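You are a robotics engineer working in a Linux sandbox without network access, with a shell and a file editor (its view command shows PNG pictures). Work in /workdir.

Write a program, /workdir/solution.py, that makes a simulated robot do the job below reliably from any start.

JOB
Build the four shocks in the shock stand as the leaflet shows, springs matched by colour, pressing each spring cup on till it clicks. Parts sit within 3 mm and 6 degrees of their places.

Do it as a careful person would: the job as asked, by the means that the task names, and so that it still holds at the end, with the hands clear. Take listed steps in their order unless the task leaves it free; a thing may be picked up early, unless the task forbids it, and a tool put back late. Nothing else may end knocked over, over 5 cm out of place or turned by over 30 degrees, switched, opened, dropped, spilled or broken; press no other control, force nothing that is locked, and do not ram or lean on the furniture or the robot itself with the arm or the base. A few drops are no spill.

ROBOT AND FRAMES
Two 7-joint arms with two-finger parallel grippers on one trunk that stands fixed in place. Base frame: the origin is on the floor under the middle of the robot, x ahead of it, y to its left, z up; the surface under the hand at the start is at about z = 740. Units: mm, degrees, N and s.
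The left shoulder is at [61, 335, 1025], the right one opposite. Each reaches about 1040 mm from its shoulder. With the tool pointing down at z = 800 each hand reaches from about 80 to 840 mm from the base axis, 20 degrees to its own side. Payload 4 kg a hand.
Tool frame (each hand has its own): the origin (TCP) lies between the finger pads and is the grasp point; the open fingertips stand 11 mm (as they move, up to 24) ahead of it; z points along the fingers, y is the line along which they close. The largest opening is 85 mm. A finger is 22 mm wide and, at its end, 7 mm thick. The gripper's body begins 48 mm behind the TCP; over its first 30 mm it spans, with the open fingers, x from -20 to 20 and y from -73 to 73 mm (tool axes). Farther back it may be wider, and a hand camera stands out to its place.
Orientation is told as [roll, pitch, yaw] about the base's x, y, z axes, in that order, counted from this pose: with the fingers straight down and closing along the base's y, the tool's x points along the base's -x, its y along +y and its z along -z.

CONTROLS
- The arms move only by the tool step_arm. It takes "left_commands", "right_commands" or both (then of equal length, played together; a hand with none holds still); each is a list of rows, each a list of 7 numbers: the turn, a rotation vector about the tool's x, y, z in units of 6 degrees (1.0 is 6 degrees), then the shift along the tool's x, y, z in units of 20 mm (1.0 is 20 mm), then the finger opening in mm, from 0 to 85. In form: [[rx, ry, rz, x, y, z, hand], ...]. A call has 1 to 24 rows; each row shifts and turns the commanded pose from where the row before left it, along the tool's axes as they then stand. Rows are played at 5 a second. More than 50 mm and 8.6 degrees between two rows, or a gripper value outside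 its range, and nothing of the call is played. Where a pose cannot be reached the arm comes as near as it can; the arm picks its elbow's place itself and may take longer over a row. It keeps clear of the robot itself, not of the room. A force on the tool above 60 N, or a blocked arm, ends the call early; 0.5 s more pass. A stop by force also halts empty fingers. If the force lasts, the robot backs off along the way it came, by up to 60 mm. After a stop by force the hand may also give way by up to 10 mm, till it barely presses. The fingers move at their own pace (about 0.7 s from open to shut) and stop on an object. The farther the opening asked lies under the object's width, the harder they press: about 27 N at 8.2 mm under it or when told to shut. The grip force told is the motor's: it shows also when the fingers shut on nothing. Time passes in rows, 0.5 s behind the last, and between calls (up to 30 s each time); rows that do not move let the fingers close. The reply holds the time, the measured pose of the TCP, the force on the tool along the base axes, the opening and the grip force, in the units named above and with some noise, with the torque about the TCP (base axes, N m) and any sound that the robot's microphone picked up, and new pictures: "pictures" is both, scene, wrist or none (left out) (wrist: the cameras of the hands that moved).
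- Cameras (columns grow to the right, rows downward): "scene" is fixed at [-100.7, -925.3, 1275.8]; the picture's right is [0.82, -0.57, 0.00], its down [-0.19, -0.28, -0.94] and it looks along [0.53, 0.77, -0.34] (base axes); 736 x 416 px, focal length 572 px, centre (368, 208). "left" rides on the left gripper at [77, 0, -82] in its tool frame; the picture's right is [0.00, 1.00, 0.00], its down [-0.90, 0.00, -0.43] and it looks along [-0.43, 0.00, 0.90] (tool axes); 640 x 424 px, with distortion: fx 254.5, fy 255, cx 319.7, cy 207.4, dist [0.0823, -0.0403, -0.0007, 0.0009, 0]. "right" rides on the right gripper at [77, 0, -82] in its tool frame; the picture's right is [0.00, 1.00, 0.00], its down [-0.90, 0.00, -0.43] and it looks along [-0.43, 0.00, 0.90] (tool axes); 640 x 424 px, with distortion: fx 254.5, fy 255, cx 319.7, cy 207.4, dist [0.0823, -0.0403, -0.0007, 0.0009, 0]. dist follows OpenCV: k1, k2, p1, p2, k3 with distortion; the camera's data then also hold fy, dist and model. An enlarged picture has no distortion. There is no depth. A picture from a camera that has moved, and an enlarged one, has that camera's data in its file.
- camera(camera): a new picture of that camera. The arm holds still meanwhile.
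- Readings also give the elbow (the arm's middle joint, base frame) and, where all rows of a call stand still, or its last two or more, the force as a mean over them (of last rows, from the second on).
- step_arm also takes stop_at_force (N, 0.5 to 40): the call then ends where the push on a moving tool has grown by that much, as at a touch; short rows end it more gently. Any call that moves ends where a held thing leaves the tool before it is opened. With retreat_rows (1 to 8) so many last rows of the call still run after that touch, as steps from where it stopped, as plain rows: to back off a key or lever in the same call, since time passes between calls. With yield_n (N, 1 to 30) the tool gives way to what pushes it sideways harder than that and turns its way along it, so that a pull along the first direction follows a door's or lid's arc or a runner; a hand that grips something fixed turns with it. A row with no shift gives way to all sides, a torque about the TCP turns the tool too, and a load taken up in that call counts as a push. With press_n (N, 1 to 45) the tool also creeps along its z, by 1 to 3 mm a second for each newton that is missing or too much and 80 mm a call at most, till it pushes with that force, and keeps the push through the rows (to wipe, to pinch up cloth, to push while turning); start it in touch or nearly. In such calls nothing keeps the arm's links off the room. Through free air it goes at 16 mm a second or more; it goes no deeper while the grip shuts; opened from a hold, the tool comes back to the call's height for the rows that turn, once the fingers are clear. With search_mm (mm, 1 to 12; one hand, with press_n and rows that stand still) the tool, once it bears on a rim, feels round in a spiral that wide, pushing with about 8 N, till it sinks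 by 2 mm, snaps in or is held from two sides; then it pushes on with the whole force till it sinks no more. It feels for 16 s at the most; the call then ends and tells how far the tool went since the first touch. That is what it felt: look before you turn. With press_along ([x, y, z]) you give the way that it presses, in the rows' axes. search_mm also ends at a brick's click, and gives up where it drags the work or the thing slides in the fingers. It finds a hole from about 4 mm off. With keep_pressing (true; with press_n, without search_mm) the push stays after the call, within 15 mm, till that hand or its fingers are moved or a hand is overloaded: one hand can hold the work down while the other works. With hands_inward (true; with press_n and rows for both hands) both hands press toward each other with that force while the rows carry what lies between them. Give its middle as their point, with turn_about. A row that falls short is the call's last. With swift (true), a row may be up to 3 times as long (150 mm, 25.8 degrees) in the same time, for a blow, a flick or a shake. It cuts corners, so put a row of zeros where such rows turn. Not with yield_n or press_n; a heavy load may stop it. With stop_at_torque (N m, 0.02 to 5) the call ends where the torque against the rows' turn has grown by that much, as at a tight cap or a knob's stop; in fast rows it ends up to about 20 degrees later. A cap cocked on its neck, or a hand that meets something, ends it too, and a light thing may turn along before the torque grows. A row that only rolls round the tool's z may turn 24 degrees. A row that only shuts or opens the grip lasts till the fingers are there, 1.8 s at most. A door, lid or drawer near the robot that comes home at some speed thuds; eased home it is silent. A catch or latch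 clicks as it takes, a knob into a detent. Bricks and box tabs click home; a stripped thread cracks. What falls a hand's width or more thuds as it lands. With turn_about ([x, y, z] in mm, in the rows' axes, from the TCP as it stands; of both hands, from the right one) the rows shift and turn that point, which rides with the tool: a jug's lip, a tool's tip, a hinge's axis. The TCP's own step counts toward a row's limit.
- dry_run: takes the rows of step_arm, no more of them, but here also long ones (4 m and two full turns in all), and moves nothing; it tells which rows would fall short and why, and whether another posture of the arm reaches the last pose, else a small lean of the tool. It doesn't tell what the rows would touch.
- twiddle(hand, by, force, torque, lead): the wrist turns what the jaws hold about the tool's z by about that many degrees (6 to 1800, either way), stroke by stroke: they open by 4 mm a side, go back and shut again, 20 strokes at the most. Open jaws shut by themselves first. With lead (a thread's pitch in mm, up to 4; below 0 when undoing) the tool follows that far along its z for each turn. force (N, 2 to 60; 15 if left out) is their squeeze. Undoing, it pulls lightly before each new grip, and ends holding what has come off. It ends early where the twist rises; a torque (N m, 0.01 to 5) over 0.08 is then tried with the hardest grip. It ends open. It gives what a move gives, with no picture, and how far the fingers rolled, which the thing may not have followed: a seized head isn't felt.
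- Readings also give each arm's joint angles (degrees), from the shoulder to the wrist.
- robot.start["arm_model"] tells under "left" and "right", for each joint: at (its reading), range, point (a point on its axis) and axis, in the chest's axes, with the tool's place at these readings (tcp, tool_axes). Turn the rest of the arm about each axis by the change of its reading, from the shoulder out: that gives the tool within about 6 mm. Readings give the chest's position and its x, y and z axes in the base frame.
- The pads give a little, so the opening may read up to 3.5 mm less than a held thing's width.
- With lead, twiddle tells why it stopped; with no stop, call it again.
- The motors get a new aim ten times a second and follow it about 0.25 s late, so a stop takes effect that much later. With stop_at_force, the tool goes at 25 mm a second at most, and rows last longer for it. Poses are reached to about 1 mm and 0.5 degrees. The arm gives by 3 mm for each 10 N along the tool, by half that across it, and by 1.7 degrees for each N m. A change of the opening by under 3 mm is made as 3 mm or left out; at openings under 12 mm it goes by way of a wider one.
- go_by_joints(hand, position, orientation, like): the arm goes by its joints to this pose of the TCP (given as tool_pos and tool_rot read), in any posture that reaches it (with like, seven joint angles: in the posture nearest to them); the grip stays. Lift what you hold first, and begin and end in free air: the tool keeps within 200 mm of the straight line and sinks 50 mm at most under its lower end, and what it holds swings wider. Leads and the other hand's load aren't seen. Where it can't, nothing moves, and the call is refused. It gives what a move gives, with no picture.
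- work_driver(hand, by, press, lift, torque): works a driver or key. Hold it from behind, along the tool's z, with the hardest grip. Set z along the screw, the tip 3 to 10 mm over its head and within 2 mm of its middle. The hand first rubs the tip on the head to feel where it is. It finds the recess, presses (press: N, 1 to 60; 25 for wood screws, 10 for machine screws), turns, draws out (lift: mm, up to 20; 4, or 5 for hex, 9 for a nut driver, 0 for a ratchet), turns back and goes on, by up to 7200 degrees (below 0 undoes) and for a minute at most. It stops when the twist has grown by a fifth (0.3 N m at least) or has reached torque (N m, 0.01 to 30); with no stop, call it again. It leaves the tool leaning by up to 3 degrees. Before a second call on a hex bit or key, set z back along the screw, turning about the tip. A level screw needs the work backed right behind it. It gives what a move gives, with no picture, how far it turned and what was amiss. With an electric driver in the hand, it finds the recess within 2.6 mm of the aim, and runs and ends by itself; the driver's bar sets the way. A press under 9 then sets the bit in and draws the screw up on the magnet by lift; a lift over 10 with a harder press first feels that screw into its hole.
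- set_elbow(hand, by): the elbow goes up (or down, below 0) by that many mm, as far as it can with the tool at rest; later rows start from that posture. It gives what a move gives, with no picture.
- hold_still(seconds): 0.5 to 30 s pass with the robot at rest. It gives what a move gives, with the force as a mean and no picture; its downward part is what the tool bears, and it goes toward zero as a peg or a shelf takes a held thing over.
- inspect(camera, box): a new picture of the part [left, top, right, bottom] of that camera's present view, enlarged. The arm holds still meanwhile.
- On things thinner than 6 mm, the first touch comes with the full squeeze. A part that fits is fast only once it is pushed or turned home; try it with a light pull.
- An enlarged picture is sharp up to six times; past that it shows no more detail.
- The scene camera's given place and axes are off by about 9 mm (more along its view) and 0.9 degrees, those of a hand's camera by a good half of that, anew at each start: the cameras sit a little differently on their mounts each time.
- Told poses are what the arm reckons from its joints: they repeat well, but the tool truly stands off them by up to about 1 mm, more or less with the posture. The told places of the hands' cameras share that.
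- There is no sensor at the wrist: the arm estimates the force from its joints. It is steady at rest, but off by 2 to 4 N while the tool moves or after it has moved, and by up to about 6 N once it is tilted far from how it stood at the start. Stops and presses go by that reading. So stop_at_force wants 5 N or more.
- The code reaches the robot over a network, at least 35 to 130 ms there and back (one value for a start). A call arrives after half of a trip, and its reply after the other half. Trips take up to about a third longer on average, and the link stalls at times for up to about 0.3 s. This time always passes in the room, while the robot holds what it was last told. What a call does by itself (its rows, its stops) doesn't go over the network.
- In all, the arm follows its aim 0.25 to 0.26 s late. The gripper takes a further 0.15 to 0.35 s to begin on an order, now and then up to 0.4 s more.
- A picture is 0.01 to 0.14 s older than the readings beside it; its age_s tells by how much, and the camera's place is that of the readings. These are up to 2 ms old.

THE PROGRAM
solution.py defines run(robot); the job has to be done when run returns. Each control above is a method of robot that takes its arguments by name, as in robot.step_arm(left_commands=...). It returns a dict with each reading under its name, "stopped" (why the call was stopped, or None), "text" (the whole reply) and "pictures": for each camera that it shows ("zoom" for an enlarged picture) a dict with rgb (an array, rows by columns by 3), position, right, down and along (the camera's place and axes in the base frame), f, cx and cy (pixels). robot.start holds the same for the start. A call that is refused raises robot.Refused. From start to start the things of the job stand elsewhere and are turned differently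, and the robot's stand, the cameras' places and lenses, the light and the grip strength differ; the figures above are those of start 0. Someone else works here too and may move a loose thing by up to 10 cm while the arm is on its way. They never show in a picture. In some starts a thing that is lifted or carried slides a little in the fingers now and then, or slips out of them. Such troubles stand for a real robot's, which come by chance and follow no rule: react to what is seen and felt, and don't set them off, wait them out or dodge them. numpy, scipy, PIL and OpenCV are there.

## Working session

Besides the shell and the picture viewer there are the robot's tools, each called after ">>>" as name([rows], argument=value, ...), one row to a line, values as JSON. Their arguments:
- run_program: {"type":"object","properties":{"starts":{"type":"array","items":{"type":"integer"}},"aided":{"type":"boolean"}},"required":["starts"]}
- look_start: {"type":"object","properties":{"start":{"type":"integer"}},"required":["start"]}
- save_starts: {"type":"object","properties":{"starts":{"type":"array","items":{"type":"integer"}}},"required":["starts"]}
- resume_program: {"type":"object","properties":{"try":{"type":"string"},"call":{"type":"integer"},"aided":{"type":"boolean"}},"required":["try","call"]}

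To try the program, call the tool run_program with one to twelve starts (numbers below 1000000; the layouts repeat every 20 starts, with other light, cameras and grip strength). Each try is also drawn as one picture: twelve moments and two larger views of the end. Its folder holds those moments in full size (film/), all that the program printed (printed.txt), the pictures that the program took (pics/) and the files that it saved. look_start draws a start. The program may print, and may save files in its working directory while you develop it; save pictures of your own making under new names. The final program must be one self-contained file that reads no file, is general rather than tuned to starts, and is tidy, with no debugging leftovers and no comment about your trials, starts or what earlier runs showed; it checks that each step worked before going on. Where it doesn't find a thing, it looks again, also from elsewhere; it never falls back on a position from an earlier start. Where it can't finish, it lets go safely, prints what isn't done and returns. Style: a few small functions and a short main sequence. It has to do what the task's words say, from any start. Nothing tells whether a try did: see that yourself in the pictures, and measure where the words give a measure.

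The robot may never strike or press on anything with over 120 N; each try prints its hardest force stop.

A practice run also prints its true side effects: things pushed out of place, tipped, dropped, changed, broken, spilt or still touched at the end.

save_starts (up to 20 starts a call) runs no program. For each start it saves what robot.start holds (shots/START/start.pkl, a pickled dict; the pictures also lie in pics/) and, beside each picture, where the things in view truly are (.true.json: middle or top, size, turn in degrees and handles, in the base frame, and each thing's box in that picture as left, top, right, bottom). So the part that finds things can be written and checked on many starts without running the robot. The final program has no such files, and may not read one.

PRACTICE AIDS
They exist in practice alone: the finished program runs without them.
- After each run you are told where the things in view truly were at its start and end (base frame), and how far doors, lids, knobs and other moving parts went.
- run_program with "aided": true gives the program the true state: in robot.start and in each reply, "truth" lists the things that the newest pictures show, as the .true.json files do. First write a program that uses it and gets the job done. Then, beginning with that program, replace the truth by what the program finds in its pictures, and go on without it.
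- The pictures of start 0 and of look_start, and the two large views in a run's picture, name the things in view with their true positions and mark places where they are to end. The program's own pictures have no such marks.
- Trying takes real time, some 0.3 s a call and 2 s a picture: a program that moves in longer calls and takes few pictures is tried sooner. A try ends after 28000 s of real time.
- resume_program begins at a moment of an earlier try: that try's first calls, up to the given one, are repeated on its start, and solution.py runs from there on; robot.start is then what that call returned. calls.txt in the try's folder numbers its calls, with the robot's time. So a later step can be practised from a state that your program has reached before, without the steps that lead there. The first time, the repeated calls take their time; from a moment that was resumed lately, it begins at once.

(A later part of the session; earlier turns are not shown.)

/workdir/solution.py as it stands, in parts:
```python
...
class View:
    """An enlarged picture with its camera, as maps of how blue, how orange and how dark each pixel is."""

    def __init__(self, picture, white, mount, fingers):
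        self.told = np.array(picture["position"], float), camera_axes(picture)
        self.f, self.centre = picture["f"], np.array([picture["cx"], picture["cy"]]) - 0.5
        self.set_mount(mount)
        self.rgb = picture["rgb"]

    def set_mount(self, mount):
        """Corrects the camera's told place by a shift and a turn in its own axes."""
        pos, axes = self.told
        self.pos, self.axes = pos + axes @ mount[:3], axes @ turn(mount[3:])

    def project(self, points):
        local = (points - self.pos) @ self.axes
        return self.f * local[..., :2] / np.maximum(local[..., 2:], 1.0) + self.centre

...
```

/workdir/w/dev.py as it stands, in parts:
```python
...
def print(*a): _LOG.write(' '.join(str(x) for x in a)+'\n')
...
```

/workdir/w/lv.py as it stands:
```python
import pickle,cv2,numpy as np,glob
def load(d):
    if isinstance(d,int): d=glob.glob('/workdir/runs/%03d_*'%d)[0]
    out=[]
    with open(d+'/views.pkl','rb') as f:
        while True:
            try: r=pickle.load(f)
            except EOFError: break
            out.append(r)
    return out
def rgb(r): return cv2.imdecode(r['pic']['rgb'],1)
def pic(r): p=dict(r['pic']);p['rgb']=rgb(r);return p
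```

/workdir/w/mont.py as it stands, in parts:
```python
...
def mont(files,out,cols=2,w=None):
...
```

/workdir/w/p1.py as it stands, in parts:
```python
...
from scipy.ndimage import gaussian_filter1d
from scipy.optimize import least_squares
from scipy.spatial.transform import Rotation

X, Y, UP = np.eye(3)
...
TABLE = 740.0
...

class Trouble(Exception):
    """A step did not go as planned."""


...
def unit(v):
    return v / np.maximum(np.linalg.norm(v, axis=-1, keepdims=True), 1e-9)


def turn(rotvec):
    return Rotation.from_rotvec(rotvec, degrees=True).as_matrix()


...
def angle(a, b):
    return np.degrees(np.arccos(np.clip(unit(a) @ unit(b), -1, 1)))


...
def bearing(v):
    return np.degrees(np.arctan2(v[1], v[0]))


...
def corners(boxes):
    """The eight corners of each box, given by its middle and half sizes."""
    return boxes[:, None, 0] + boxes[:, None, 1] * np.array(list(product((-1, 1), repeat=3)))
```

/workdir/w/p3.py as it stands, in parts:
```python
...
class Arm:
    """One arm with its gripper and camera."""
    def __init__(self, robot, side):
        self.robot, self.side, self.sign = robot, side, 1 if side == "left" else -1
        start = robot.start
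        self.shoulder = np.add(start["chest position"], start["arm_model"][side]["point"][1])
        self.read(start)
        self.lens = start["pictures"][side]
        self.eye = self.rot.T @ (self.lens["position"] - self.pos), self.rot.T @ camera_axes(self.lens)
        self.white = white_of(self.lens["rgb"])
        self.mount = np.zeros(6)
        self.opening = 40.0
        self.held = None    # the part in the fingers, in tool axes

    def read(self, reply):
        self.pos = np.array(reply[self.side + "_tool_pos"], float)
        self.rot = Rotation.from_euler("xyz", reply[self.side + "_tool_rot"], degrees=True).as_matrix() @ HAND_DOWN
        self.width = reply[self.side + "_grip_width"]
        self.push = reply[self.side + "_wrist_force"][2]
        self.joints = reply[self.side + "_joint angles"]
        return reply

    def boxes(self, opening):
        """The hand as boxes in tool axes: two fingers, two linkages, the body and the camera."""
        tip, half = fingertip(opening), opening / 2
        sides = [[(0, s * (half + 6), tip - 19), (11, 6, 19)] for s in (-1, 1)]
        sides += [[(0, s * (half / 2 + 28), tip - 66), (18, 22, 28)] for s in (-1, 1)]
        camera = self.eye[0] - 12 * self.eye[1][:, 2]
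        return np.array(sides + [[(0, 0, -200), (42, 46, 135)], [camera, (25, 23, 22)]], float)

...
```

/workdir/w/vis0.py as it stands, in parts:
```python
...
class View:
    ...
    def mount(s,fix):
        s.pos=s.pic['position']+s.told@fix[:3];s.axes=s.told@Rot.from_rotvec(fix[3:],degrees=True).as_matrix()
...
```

View /workdir/w/a.png

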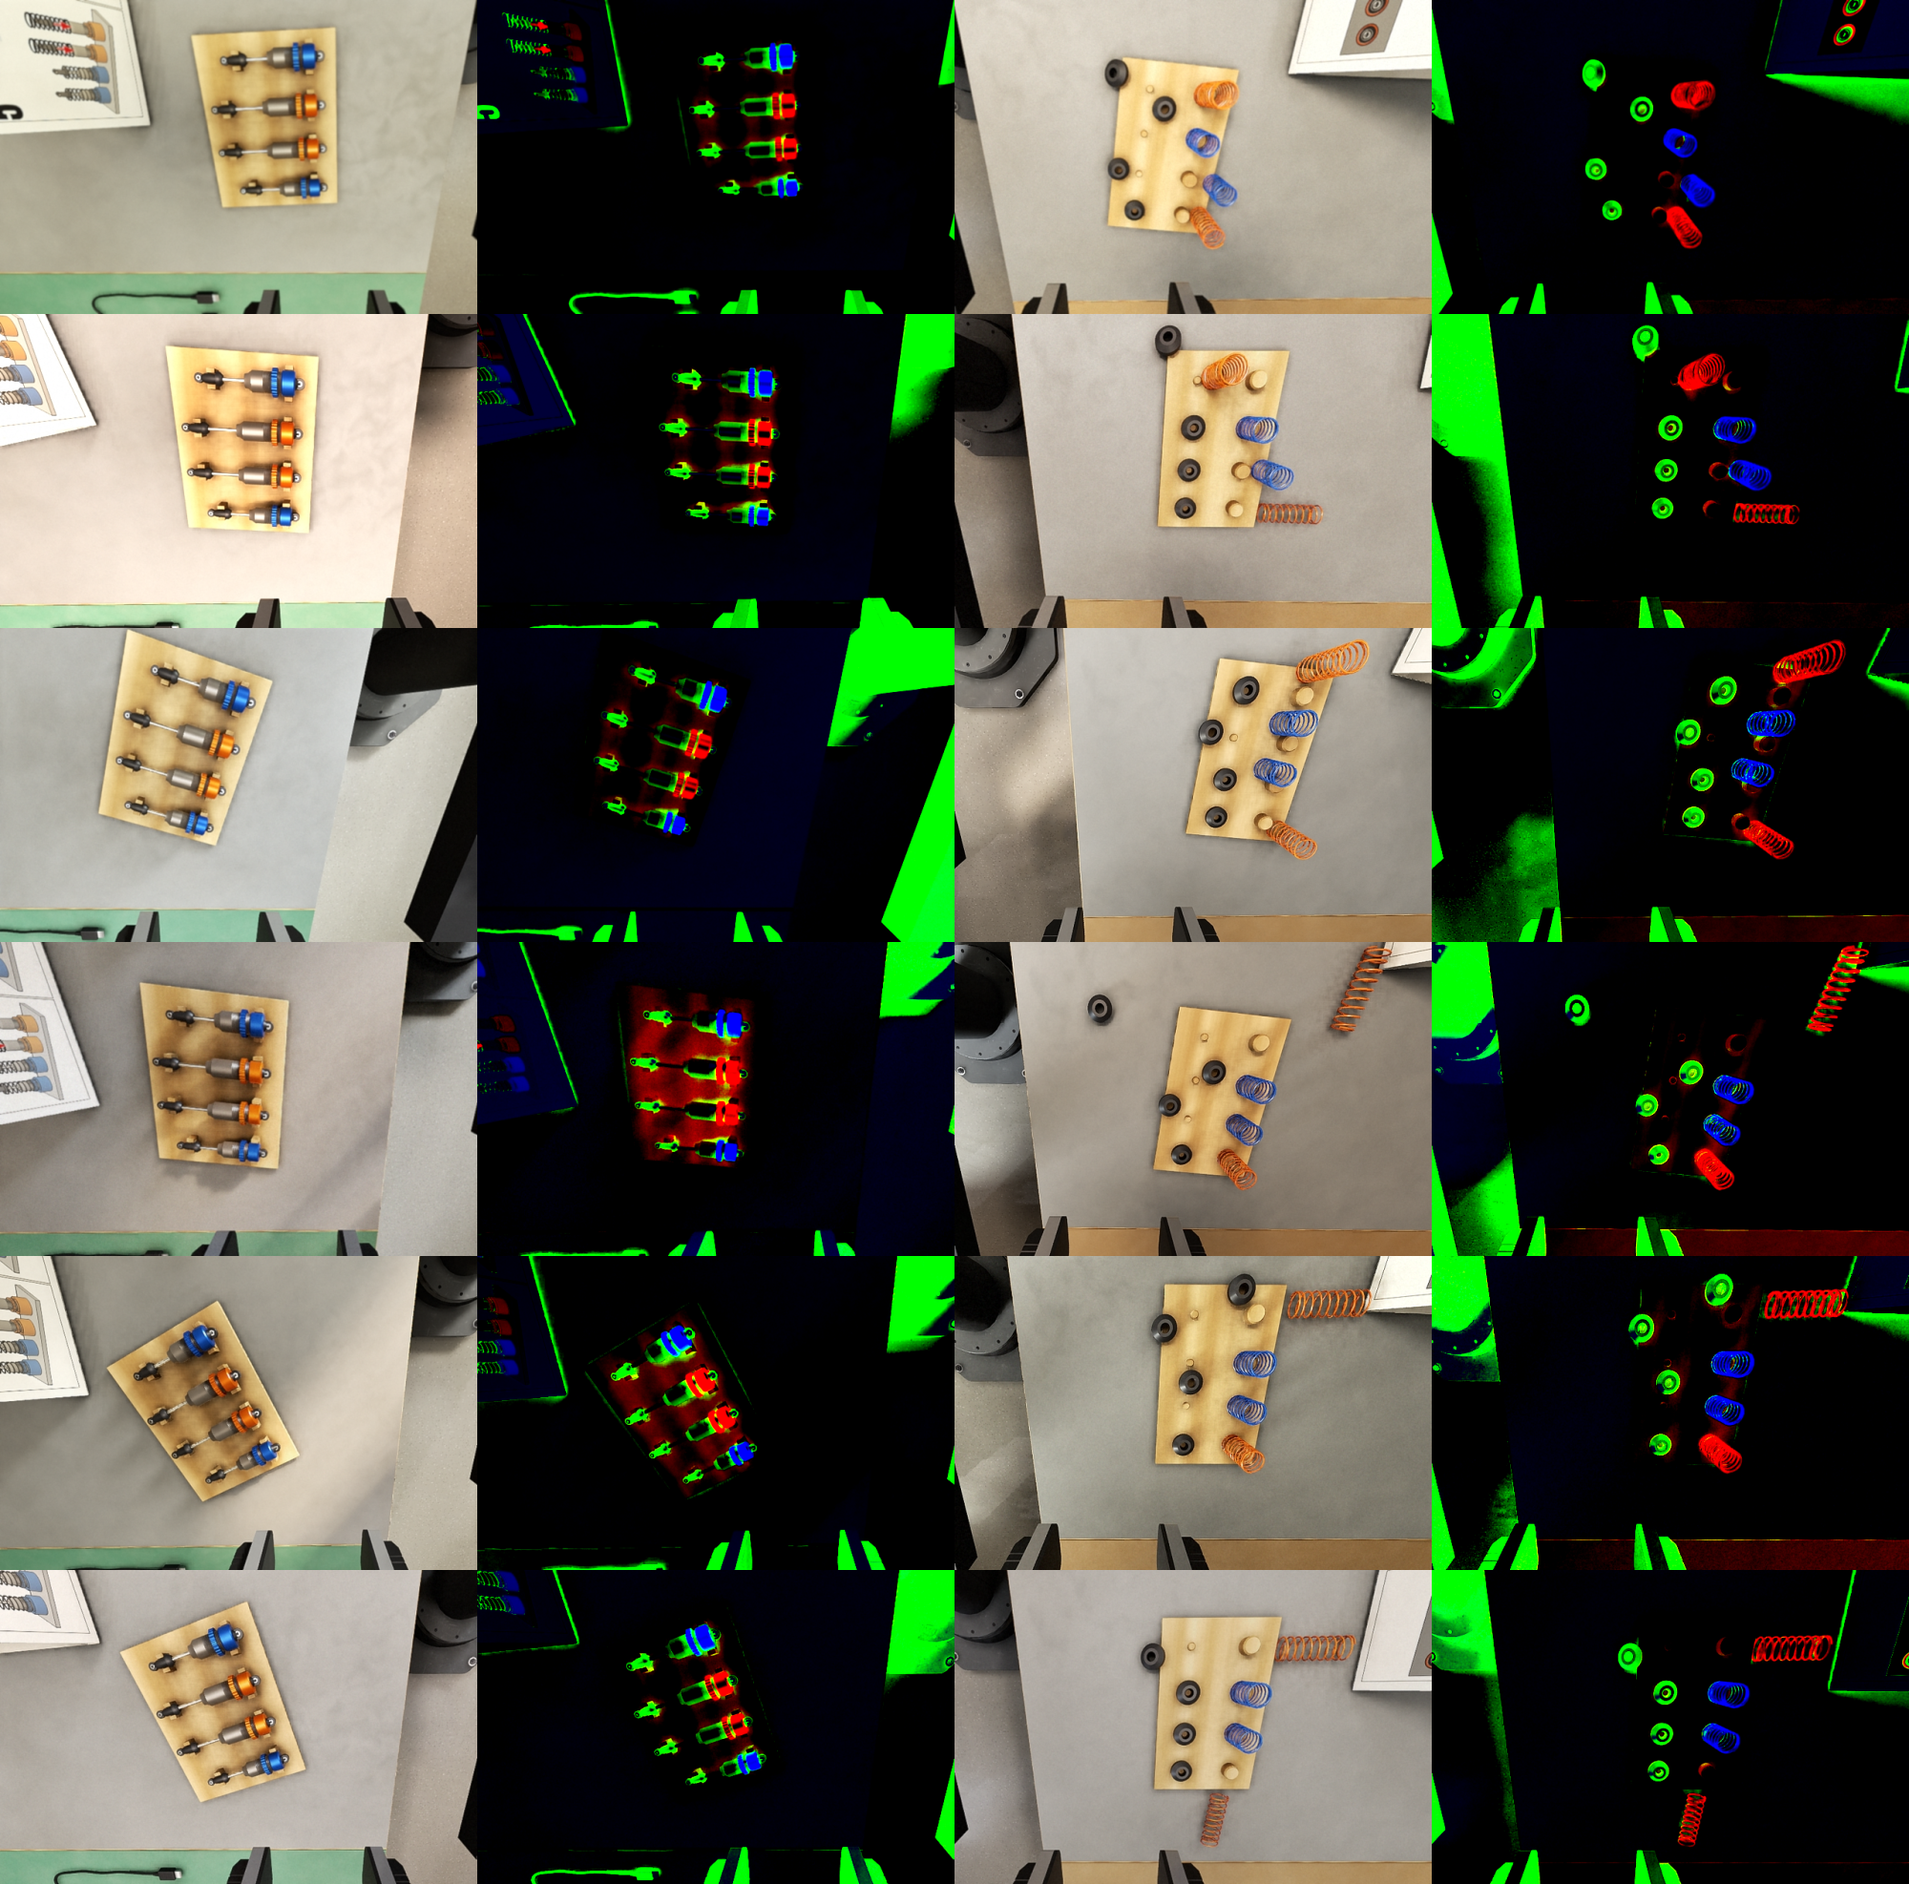

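```bash
cd /workdir; cat > w/p2.py <<'E'

# ---------------------------------------------------------------- the things

@dataclass(eq=False)
class Thing:
    """The stand or a part. Its axis is the z of rot and begins at pos, at the end that is down once built."""
    kind: str
    colour: str
    pos: np.ndarray
    rot: np.ndarray
    score: float = 0.0

    @property
    def axis(self):
        return self.rot[:, 2]

    @property
    def length(self):
        return LENGTH[self.kind, self.colour]

    @property
    def middle(self):
        return self.at(self.length / 2)

    def at(self, height):
        return self.pos + height * self.axis

    def placed(self, points):
        return self.pos + points @ self.rot.T

    def carried(self, pos, rot):
        return replace(self, pos=pos + rot @ self.pos, rot=rot @ self.rot)

    def relative(self, pos, rot):
        return replace(self, pos=rot.T @ (self.pos - pos), rot=rot.T @ self.rot)

    def points(self):
        return self.placed(np.vstack([rings(*piece[1:]) for piece in pieces(self.kind, self.colour)]))


def pieces(kind, colour):
    """A thing's shape as convex turned pieces: shade, profile of (height, radius), place along the thing's x."""
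    n = LENGTH[kind, colour]
    if kind == "stand":
        return [(shade, ((10, 16.1), (33.5, 16.1), (34, 15.6)), x) for shade, x in SOCKETS]
    if kind == "spring":
        return [(colour, ((0.7, 12), (n - 0.7, 12)), 0)]
    if kind == "cup":
        return [("dark", ((0, 13), (8, 13), (13, 8)), 0)]
    body = 0.556 * n - 8
    return [(colour, ((8, 9.5), (10, 11.5), (22, 11.5)), 0), (colour, ((25.5, 12.8), (31.5, 12.8)), 0),
            (None, ((31.5, 10), (body, 10), (body + 7, 6.5)), 0),
            ("dark", ((n - 28, 4), (n - 25, 6.5), (n - 22, 6.5), (n - 20, 4.5)), 0),
            ("dark", ((n - 20, 4.5), (n - 4.5, 4.5), (n - 2, 3.7), (n - 0.7, 2.4), (n, 0.5)), 0)]


@lru_cache(maxsize=None)
def rings(profile, x=0, count=48):
    around = np.arange(count) * 2 * np.pi / count
    return np.array([(x + radius * np.cos(a), radius * np.sin(a), height) for height, radius in profile for a in around])


# ---------------------------------------------------------------- pictures

def camera_axes(picture):
    return Rotation.from_matrix(np.array([picture["right"], picture["down"], picture["along"]]).T).as_matrix()


def white_of(rgb):
    """The colour of grey in this camera."""
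    pixels = rgb.reshape(-1, 3).astype(np.float32)
    return np.median(pixels[(pixels.min(1) > 0.7 * pixels.max(1)) & (pixels.max(1) > 70)], axis=0)


class View:
    """An enlarged picture with its camera, as maps of how blue, how orange and how dark each pixel is."""

    def __init__(self, picture, white, mount, fingers):
        self.told = np.array(picture["position"], float), camera_axes(picture)
        self.f, self.centre = picture["f"], np.array([picture["cx"], picture["cy"]]) - 0.5
        self.size, self.fingers = np.array(picture["rgb"].shape[1::-1]), fingers
        self.set_mount(mount)
        red, green, blue = np.moveaxis(cv2.GaussianBlur(picture["rgb"] / white, (0, 0), 0.6), 2, 0)
        self.maps = {"blue": np.maximum((blue - (red + green) / 2) / (blue + 0.15), -0.1) / 0.5,
                     "orange": np.maximum((red - green) / (red + 0.15), 0.0) / 0.3,
                     "dark": (1 - np.minimum(np.maximum(red, blue), 1.0)) / 0.6}

    def set_mount(self, mount):
        """Corrects the camera's told place by a shift and a turn in its own axes."""
        pos, axes = self.told
        self.pos, self.axes = pos + axes @ mount[:3], axes @ turn(mount[3:])

    def project(self, points):
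        local = (points - self.pos) @ self.axes
        return self.f * local[..., :2] / np.maximum(local[..., 2:], 1.0) + self.centre

    def scale(self, point):
        """Pixels to a millimetre."""
        return self.f / max((point - self.pos) @ self.axes[:, 2], 30.0)

    def hull(self, points):
        """Which of the points make up their outline, in turn."""
        return cv2.convexHull(self.project(points).astype(np.float32), returnPoints=False)[:, 0]

    def covers(self, points, pixels, margin):
        """Which pixels lie within a margin in mm round a convex body."""
        polygon = self.project(points[self.hull(points)])
        outward = unit(np.roll(polygon, -1, 0) - polygon) @ QUARTER
        return (pixels @ outward.T - (polygon * outward).sum(1) < margin * self.scale(points.mean(0))).all(1)


def sample(image, pixels):
    flat = pixels.reshape(len(pixels), -1, 2).astype(np.float32)
    return cv2.remap(image, flat, None, cv2.INTER_LINEAR, borderMode=cv2.BORDER_REPLICATE).reshape(pixels.shape[:-1])


# ---------------------------------------------------------------- fitting a thing to pictures

def trace(thing, view, loop):
    """Points a millimetre apart on the outline of the thing's own points, with their pixels and outward normals."""
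    loop = loop[view.hull(thing.placed(loop))]
    loop = np.vstack([loop, loop[:1]])
    steps = np.diff(view.project(thing.placed(loop)), axis=0)
    run = np.r_[0, np.cumsum(np.linalg.norm(steps, axis=1))] / view.scale(thing.middle)
    marks = np.arange(0, run[-1], 1.0)
    points = np.array([np.interp(marks, run, column) for column in loop.T]).T
    normals = unit(steps)[np.searchsorted(run, marks, side="right") - 1] @ QUARTER
    return points, view.project(thing.placed(points)), normals


def outlines(thing, view, others):
    """The thing's edges as (shade, sort, points, pixels, normals, which of them can be seen)."""
    own = [(shade, rings(profile, x)) for shade, profile, x in pieces(thing.kind, thing.colour)]
    bodies = [(shade, thing.placed(loop), loop) for shade, loop in own]
    bodies += [(shade, other.placed(rings(profile, x)), None) for other in others
               for shade, profile, x in pieces(other.kind, other.colour)]
    edges = [(shade, "coil" if thing.kind == "spring" else "rim", loop) for shade, loop in own if shade]
    if thing.kind == "cup" and angle(thing.axis, view.pos - thing.pos) < 75:
        edges += [("dark", "crease", rings(((13, radius),))) for radius in (5, 8)]
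    for shade, sort, loop in edges:
        points, pixels, normals = trace(thing, view, loop)
        distance = np.linalg.norm(thing.placed(loop.mean(0)) - view.pos)
        seen = ((pixels > 3) & (pixels < view.size - 4)).all(1)
        for finger in view.fingers:
            seen &= ~view.covers(finger, pixels, 1.0)
        for its_shade, body, its_loop in bodies:
            in_front = np.linalg.norm(body.mean(0) - view.pos) < distance
            if its_loop is not loop and (in_front or its_shade == shade and sort != "crease"):
                seen &= ~view.covers(body, pixels, 1.0)
        yield shade, sort, points, pixels, normals, seen


def nearest_edges(view, shade, sort, pixels, normals, scale, reach):
    """How many pixels along the normals the picture's edges lie from the given ones, and how strong they are."""
    span = max(reach * scale, 2.0)
    across = np.arange(-span - 2, span + 2, 0.5)
    along = scale * (np.linspace(-3.6, 3.6, 13) if sort == "coil" else np.array([-0.4, 0, 0.4]))
    band = sample(view.maps[shade], pixels[:, None, None] + across[:, None, None] * normals[:, None, None]
                  + along[:, None] * (normals @ QUARTER)[:, None, None])
    profile = np.maximum.accumulate(band.max(2)[:, ::-1], 1)[:, ::-1] if sort == "coil" else band.mean(2)
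    blur = max(1.5, 0.5 * scale)
    drop = -4 * blur * gaussian_filter1d(profile, blur, axis=1, order=1, mode="nearest")
    drop = 4 * abs(drop) if sort == "crease" else drop
    best = 1 + np.argmax((drop * np.exp(-0.5 * (across / span) ** 2))[:, 1:-1], axis=1)
    before, peak, after = (drop[np.arange(len(best)), best + k] for k in (-1, 0, 1))
    shift = np.clip((before - after) / np.minimum(2 * (before - 2 * peak + after), -1e-6), -1, 1)
    return across[best] + shift / 2, peak


class Match:
    """A thing's outline paired with the edges that a view shows within reach of it."""

    def __init__(self, thing, view, others, reach):
        self.view, self.scale, self.tally, pairs = view, view.scale(thing.middle), {}, []
        for shade, sort, points, pixels, normals, seen in outlines(thing, view, others):
            offset, strength = nearest_edges(view, shade, sort, pixels, normals, self.scale, reach)
            found = seen & (strength > 0.25)
            pairs.append((points[found], (pixels + offset[:, None] * normals)[found], normals[found]))
            close = found & (abs(offset) < max(0.7 * self.scale, 1.0))
            self.tally[shade] = self.tally.get(shade, 0) + np.array([close.sum(), seen.sum()])
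        self.points, self.targets, self.normals = map(np.concatenate, zip(*pairs))

    def misfit(self, thing):
        return ((self.view.project(thing.placed(self.points)) - self.targets) * self.normals).sum(1) / self.scale


def settle(misfit, x, reach):
    """Robust least squares; x is counted in standard deviations from what was expected."""
    one = np.eye(len(x))
    for _ in range(4):
        errors = misfit(x)
        slopes = np.array([misfit(x + 1e-3 * step) - errors for step in one]) / 1e-3
        weighted = slopes * 2 / (1 + (3 * errors / reach) ** 2)
        x = x - np.linalg.solve(weighted @ slopes.T + one, weighted @ errors + x)
    return x


def nudged(thing, move, pivot):
    spin = turn(move[3:])
    return thing.carried(pivot - spin @ pivot + move[:3], spin)


def fit(thing, views, others=(), slack=LOOSE, pivot=None, reach=4.0):
    """The thing moved to where the views show it; its score is the share of its outline that is found."""
    pivot, x, now = thing.middle if pivot is None else pivot, np.zeros(6), thing
    for limit in [r for r in (8, 6, 4, 3, 2, 1.5, 1, 1) if r <= reach]:
        matches = [Match(now, view, others, limit) for view in views]
        x = settle(lambda x: np.concatenate([m.misfit(nudged(thing, x * slack, pivot)) for m in matches]), x, limit)
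        now = nudged(thing, x * slack, pivot)
    matches = [Match(now, view, others, 1.5) for view in views]
    tallies = [sum(m.tally[shade] for m in matches) for shade in matches[0].tally]
    return replace(now, score=min(close / (seen + 5) for close, seen in tallies))


# ---------------------------------------------------------------- searching pictures for things

def resting_poses(kind):
    """The ways that a thing may stand or lie, as the turn and the height of its origin."""
    if kind == "stand":
        return [(turn(UP * yaw), TABLE) for yaw in range(0, 360, 5)]
    upright = [] if kind == "shock" else [(np.eye(3), TABLE + 4)]
    heights = {"shock": (12, 24), "spring": (14,), "cup": ()}[kind]
    yaws = range(0, 360, 6) if kind == "shock" else range(0, 180, 10)
    return upright + [(turn(UP * yaw) @ turn(Y * 90), TABLE + height) for yaw in yaws for height in heights]


def probes(thing):
    """For each shade, points just inside and just outside the thing's flanks."""
    found = {}
    sideways = rings(((0, 1),), 0, 12)
    sideways = sideways[abs(sideways @ thing.rot[2]) < 0.2]
    for shade, profile, x in pieces(thing.kind, thing.colour):
        heights, radii = np.array(profile).T
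        for height in np.linspace(heights[0] + 2, heights[-1] - 2, int(np.ptp(heights) / 14) + 2) if shade else ():
            radius = np.interp(height, heights, radii)
            found.setdefault(shade, []).append([x * X + height * UP + r * sideways for r in (radius - 2, radius + 4)])
    return {shade: thing.placed(np.concatenate(pairs, axis=1)) for shade, pairs in found.items()}


def guesses(kind, colour, views, count):
    """The likeliest places for a thing, from the space that all views show filled with its shades."""
    centre, radius = views[0].aim
    cells = np.arange(-radius - 70, radius + 70, CELL)
    grid = np.stack(np.meshgrid(centre[0] + cells, centre[1] + cells, [0.0], indexing="ij"), -1)[:, :, 0]

    @lru_cache(maxsize=None)
    def solid(view, shade):
        size = int((7 if kind == "spring" else 2) * view.scale(centre)) | 1
        image = cv2.morphologyEx(view.maps[shade].clip(0, 1.5), cv2.MORPH_CLOSE, np.ones((size, size)))
        for finger in view.fingers:
            cv2.fillConvexPoly(image, view.project(finger[view.hull(finger)]).astype(np.int32), 0)
        image[[0, -1]] = image[:, [0, -1]] = 0
        return cv2.GaussianBlur(image, (0, 0), view.scale(centre))

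    @lru_cache(maxsize=None)
    def filled(shade, level):
        return np.min([sample(solid(view, shade), view.project(grid + level * CELL * UP)) for view in views], axis=0)

    def mean_at(shade, points):
        steps = np.round(points / CELL).astype(int)
        return sum(np.roll(filled(shade, z // 2 * 2), (-x, -y), (0, 1)) for x, y, z in steps) / len(steps)

    found = []
    for rot, height in resting_poses(kind):
        model = Thing(kind, colour, height * UP - LENGTH[kind, colour] / 2 * rot[:, 2] * [1, 1, 0], rot)
        score = np.min([mean_at(shade, inner) - mean_at(shade, outer) for shade, (inner, outer) in probes(model).items()], 0)
        for i, j in np.argwhere((score > 0.15) & (score == cv2.dilate(score, np.ones((9, 9))))):
            found.append(replace(model, pos=model.pos + grid[i, j], score=score[i, j]))
    return distinct(found, lambda a, b: np.linalg.norm(a.middle - b.middle) < 14 and angle(a.axis, b.axis) < 45)[:count]


def distinct(things, same):
    kept = []
    for thing in sorted(things, key=lambda thing: -thing.score):
        if not any(same(thing, other) for other in kept):
            kept.append(thing)
    return kept
E
python3 - <<'E'
p=open('/workdir/w/p1.py').read()
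p=p.replace("from scipy.optimize import least_squares\n","")
p=p.replace('''

class Trouble''','''QUARTER = np.array([[0.0, -1.0], [1.0, 0.0]])
CELL = 2.0                  # the grid on which things are searched for

SOCKETS = (("blue", -66), ("blue", -22), ("orange", 22), ("orange", 66))
LENGTH = {("shock", "blue"): 108, ("shock", "orange"): 126, ("spring", "blue"): 54, ("spring", "orange"): 72,
          ("cup", "dark"): 13, ("stand", "both"): 34}

# How far a fit may shift a thing along x, y and z and turn it about them.
LOOSE = np.array([5, 5, 4, 8, 8, 8])
FLAT = np.array([10, 10, 0, 0, 0, 6])


class Trouble''',1)
open('/workdir/w/p1.py','w').write(p)
E
cat > w/tv.py <<'E'
import sys,pickle,time;sys.path.insert(0,'/workdir/w')
from lv import *;from mont import mont
src=''.join(open('/workdir/w/'+f).read() for f in('p1.py','p2.py','p3.py'))
exec(compile(src,'sol','exec'))
np.set_printoptions(precision=1,suppress=True,linewidth=200)
_wh={}
def mk(r,d=None,mount=None):
    a=Arm.__new__(Arm);a.eye=r['eye'];w=r['white']
    if w[0]==1:
        k=(d,r['side'])
        if k not in _wh:_wh[k]=white_of(cv2.imread(f"/workdir/runs/{d}/pics/000_{r['side']}.png")[:,:,::-1])
        w=_wh[k]
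    f=r.get('fingers')
    if f is None: f=corners(a.boxes(r['width'])[:4])@r['rot'].T+r['pos']
    p=pic(r);v=View(p,w,r['mount'] if mount is None else mount,f);v.rgb=p['rgb'];v.rec=r
    c=r['points'].mean(0);v.aim=c,np.abs(r['points']-c)[:,:2].max()
    return v
def draw(v,things,others=(),up=1):
    im=np.ascontiguousarray(v.rgb[:,:,::-1]);im=cv2.resize(im,None,fx=up,fy=up,interpolation=cv2.INTER_CUBIC)
    for f in v.fingers: cv2.polylines(im,[(v.project(f[v.hull(f)])*up).astype(np.int32)],True,(255,255,0),1)
    for t in things:
        oth=[o for o in others if o is not t]
        for shade,sort,pts,px,n,seen in outlines(t,v,oth):
            off,st=nearest_edges(v,shade,sort,px,n,v.scale(t.middle),1.5);ok=(st>.25)&(abs(off)<max(.7*v.scale(t.middle),1))
            for p,s,o in zip(px,seen,ok):
                if s: cv2.circle(im,tuple((((p+.5)*up-.5)*16).astype(int)),14,(0,255,0) if o else(255,0,255),-1,cv2.LINE_AA,4)
        cv2.putText(im,'%.2f'%t.score,tuple((v.project(t.middle)*up).astype(int)),0,.5,(255,255,255),1)
    return im
RUNS=['007_start24','008_start46','008_start34','008_start55','008_start16','008_start70']
def tr(r,name): return [t for t in r['truth'] if name in t['name']]
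E
cat > w/t1.py <<'E'
from tv import *
ims=[]
for d in RUNS[:3]:
    L=load('/workdir/runs/'+d)
    for r in L:
        if r['tag']!='cal' or r['side']!='right':continue
        v=mk(r,d);t0=time.time();g=guesses('stand','both',[v],2);t1=time.time()
        f=fit(g[0],[v],slack=np.array([10,10,10,1,1,6]),reach=6)
        print(d,[round(float(x.score),2) for x in g],g[0].pos,f.pos,round(f.score,2),'%.2f %.2f'%(t1-t0,time.time()-t1))
        ims.append(draw(v,[f]))
print(r['truth'][0])
mont(ims,'a.png',4,500)
E
cd w; python3 t1.py
```

```text
007_start24 [0.72, 0.36] [457.1  57.1 740. ] [456.7  57.6 739.3] 0.38 0.46 0.05
007_start24 [0.73, 0.37] [457.1  59.1 740. ] [456.7  61.6 744.8] 0.86 0.48 0.05
007_start24 [0.65, 0.36] [459.1  57.1 740. ] [459.   58.7 744. ] 0.55 0.43 0.04
007_start24 [0.65, 0.32] [457.1  59.1 740. ] [455.4  59.4 744.9] 0.96 0.43 0.05
008_start46 [0.84, 0.41] [555.5 127.5 740. ] [554.1 128.4 742.5] 0.82 0.44 0.04
008_start46 [0.84, 0.4] [551.5 127.5 740. ] [552.3 128.7 741.8] 0.59 0.45 0.05
008_start46 [0.87, 0.45] [553.5 129.5 740. ] [553.3 131.2 742.7] 0.85 0.50 0.05
008_start46 [0.74, 0.38] [553.5 127.5 740. ] [551.6 128.  741.9] 0.96 0.51 0.05
008_start34 [0.75, 0.4] [581.7 -64.3 740. ] [580.9 -64.7 733.2] 0.97 0.59 0.07
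008_start34 [0.86, 0.43] [577.7 -68.3 740. ] [578.4 -68.6 732.7] 0.9 0.61 0.05
008_start34 [0.58, 0.3] [573.7 -68.3 740. ] [574.3 -66.7 733.6] 0.95 0.43 0.05
008_start34 [0.7, 0.36] [577.7 -68.3 740. ] [580.1 -67.5 732.2] 0.96 0.51 0.05
{'name': 'shock stand', 'centre': [579.0, -65.0, 757.0], 'size': [190.0, 72.0, 34.0], 'yaw': -38.0, 'tilt': 0, 'foot_top_z': [740.0, 774.0]}
```

View /workdir/w/a.png

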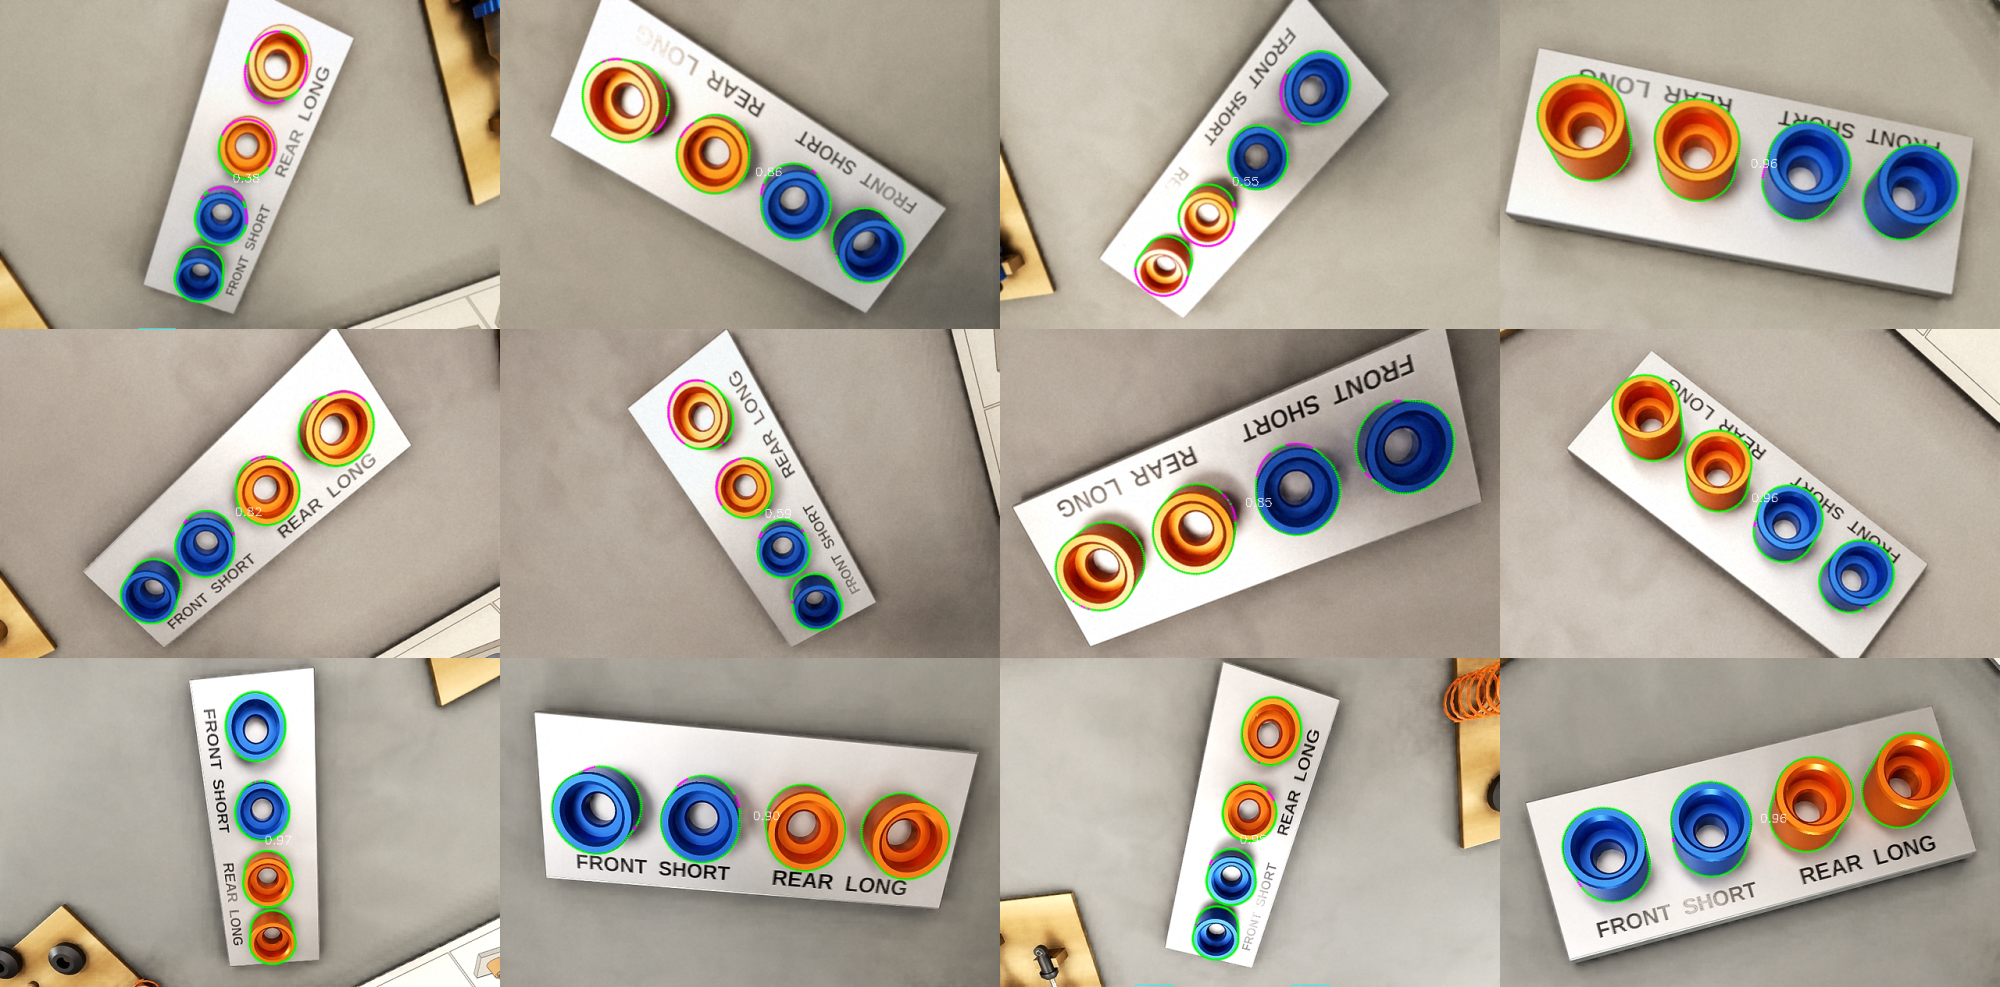

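```bash
cd /workdir/w; python3 - <<'E'
p=open('p2.py').read()
p=p.replace('''return [(shade, ((10, 16.1), (33.5, 16.1), (34, 15.6)), x) for shade, x in SOCKETS]''','''return [("cool" if x < 0 else "warm", ((10, 16.1), (33.5, 16.1), (34, 15.6)), x) for _, x in SOCKETS]''')
p=p.replace('''"dark": (1 - np.minimum(np.maximum(red, blue), 1.0)) / 0.6}''','''"dark": (1 - np.minimum(np.maximum(red, blue), 1.0)) / 0.6,
                     "cool": (blue - red).clip(0, 0.8) / 0.7, "warm": (red - blue).clip(0, 0.8) / 0.7}''')
p=p.replace('''        red, green, blue = np.moveaxis(cv2.GaussianBlur(picture["rgb"] / white, (0, 0), 0.6), 2, 0)''','''        red, green, blue = np.moveaxis(cv2.GaussianBlur(np.minimum(picture["rgb"] / white, 255 / white.max()), (0, 0), 0.6), 2, 0)''')
p=p.replace('''

# ---------------------------------------------------------------- searching''','''

def fit_mount(stands, views):
    """The camera's mount that makes the stands seen in several views one and the same, and that stand."""
    matches = [Match(stand, view, (), 1.5) for stand, view in zip(stands, views)]
    first = Thing("stand", "both", stands[0].pos * [1, 1, 0] + TABLE * UP, turn(UP * bearing(stands[0].rot[:, 0])))

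    def apply(x):
        for view in views:
            view.set_mount(x[:6] * MOUNT)
        return nudged(first, x[6:] * (FLAT + 0.3 * UP[[0, 1, 2, 2, 2, 0]]), first.pos)

    x = np.zeros(12)
    for limit in (50, 5, 1, 1):
        x = settle(lambda x: np.concatenate([m.misfit(apply(x)) for m in matches]), x, limit)
    return x[:6] * MOUNT, apply(x)


# ---------------------------------------------------------------- searching''')
open('p2.py','w').write(p)
p=open('p1.py').read()
p=p.replace('''FLAT = np.array([10, 10, 0, 0, 0, 6])''','''FLAT = np.array([10, 10, 0, 0, 0, 6])
UNCALIBRATED = np.array([10, 10, 10, 1, 1, 6])
MOUNT = np.array([4, 4, 5, 0.6, 0.6, 0.6])''')
open('p1.py','w').write(p)
E
cat > t1.py <<'E'
from tv import *
ims=[];M={}
for d in RUNS:
    L=load('/workdir/runs/'+d)
    for side in('left','right'):
        V=[mk(r,d) for r in L if r['tag']=='cal' and r['side']==side]
        S=[fit(guesses('stand','both',[v],1)[0],[v],slack=UNCALIBRATED,reach=6) for v in V]
        m,s=fit_mount(S,V);M[d,side]=m
        F=[fit(s,[v],slack=FLAT,reach=2) for v in V];t=tr(V[0].rec,'stand')[0]
        print(d,side,np.array([x.score*100 for x in S]).astype(int),m,s.pos-t['centre']+[0,0,17],round(bearing(s.rot[:,0])-t['yaw'],1),np.array([x.score*100 for x in F]).astype(int),np.round([np.linalg.norm(x.pos-s.pos) for x in F],2).tolist())
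        if side=='right' and len(ims)<12: ims+=[draw(v,[f]) for v,f in zip(V,F)]
pickle.dump(M,open('mounts.pkl','wb'))
mont(ims,'a.png',4,500)
E
python3 t1.py
```

```text
007_start24 left [63 87 61 87] [ -4.1  -5.  -12.2   0.2  -0.4   0. ] [-0.4  0.  -0.1] 0.4 [64 87 61 85] [0.26, 0.25, 0.25, 0.1]
007_start24 right [70 59 36 80] [-0.3 -1.5  5.5 -0.3  0.2  0.4] [ 0.1  0.1 -0.7] 0.6 [70 60 50 80] [0.1, 0.27, 0.1, 0.05]
008_start46 left [73 82 63 95] [-6.2 -2.  10.  -0.5  0.3 -0.8] [ 0.5 -0.7 -0.4] 0.9 [70 82 62 95] [0.16, 0.08, 0.35, 0.18]
008_start46 right [82 74 65 90] [ 5.8 -0.4  2.9  0.4 -1.  -0.4] [ 0.8  0.9 -0.3] -0.1 [83 74 65 90] [0.1, 0.25, 0.15, 0.1]
008_start34 left [86 86 85 86] [-4.2 -2.8  3.7 -0.4  0.1 -0.4] [ 0.3 -0.4  0. ] 0.2 [86 85 85 88] [0.05, 0.06, 0.1, 0.06]
008_start34 right [94 70 87 96] [-3.  -2.8 -7.9 -0.7  0.1 -0.3] [-1.7 -0.1 -1. ] 0.7 [95 70 87 95] [0.05, 0.12, 0.1, 0.13]
008_start55 left [88 83 70 95] [ 6.6 -2.3  3.6  0.5  1.   0.5] [-0.5 -1.1 -0.2] -0.5 [88 84 70 95] [0.12, 0.29, 0.12, 0.07]
008_start55 right [89 94 70 97] [-0.6 -0.7 -4.1 -0.2  0.4  0.8] [ 0.7  1.4 -0.5] -1.4 [89 93 61 96] [0.22, 0.34, 0.75, 0.1]
008_start16 left [85 84 83 90] [  0.7   1.5 -10.4   0.5   0.1  -0.9] [-0.5 -0.3 -0.5] 0.9 [85 84 81 90] [0.09, 0.27, 0.21, 0.1]
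008_start16 right [85 71 82 92] [ 4.3  3.4  4.4 -0.2  0.3 -0.3] [ 0.9  1.  -0.7] -0.1 [88 72 83 92] [0.03, 0.08, 0.06, 0.06]
008_start70 left [94 67 83 87] [-1.5 -1.5 -6.  -0.7 -0.1  0. ] [ 1.1 -0.2 -0.1] 0.6 [89 67 84 87] [0.04, 0.06, 0.04, 0.02]
008_start70 right [65 78 62 76] [ 4.4 -0.5 -0.3  0.3 -0.2 -0.6] [-0.5  0.2  0. ] 0.9 [65 77 63 76] [0.08, 0.21, 0.09, 0.04]
```

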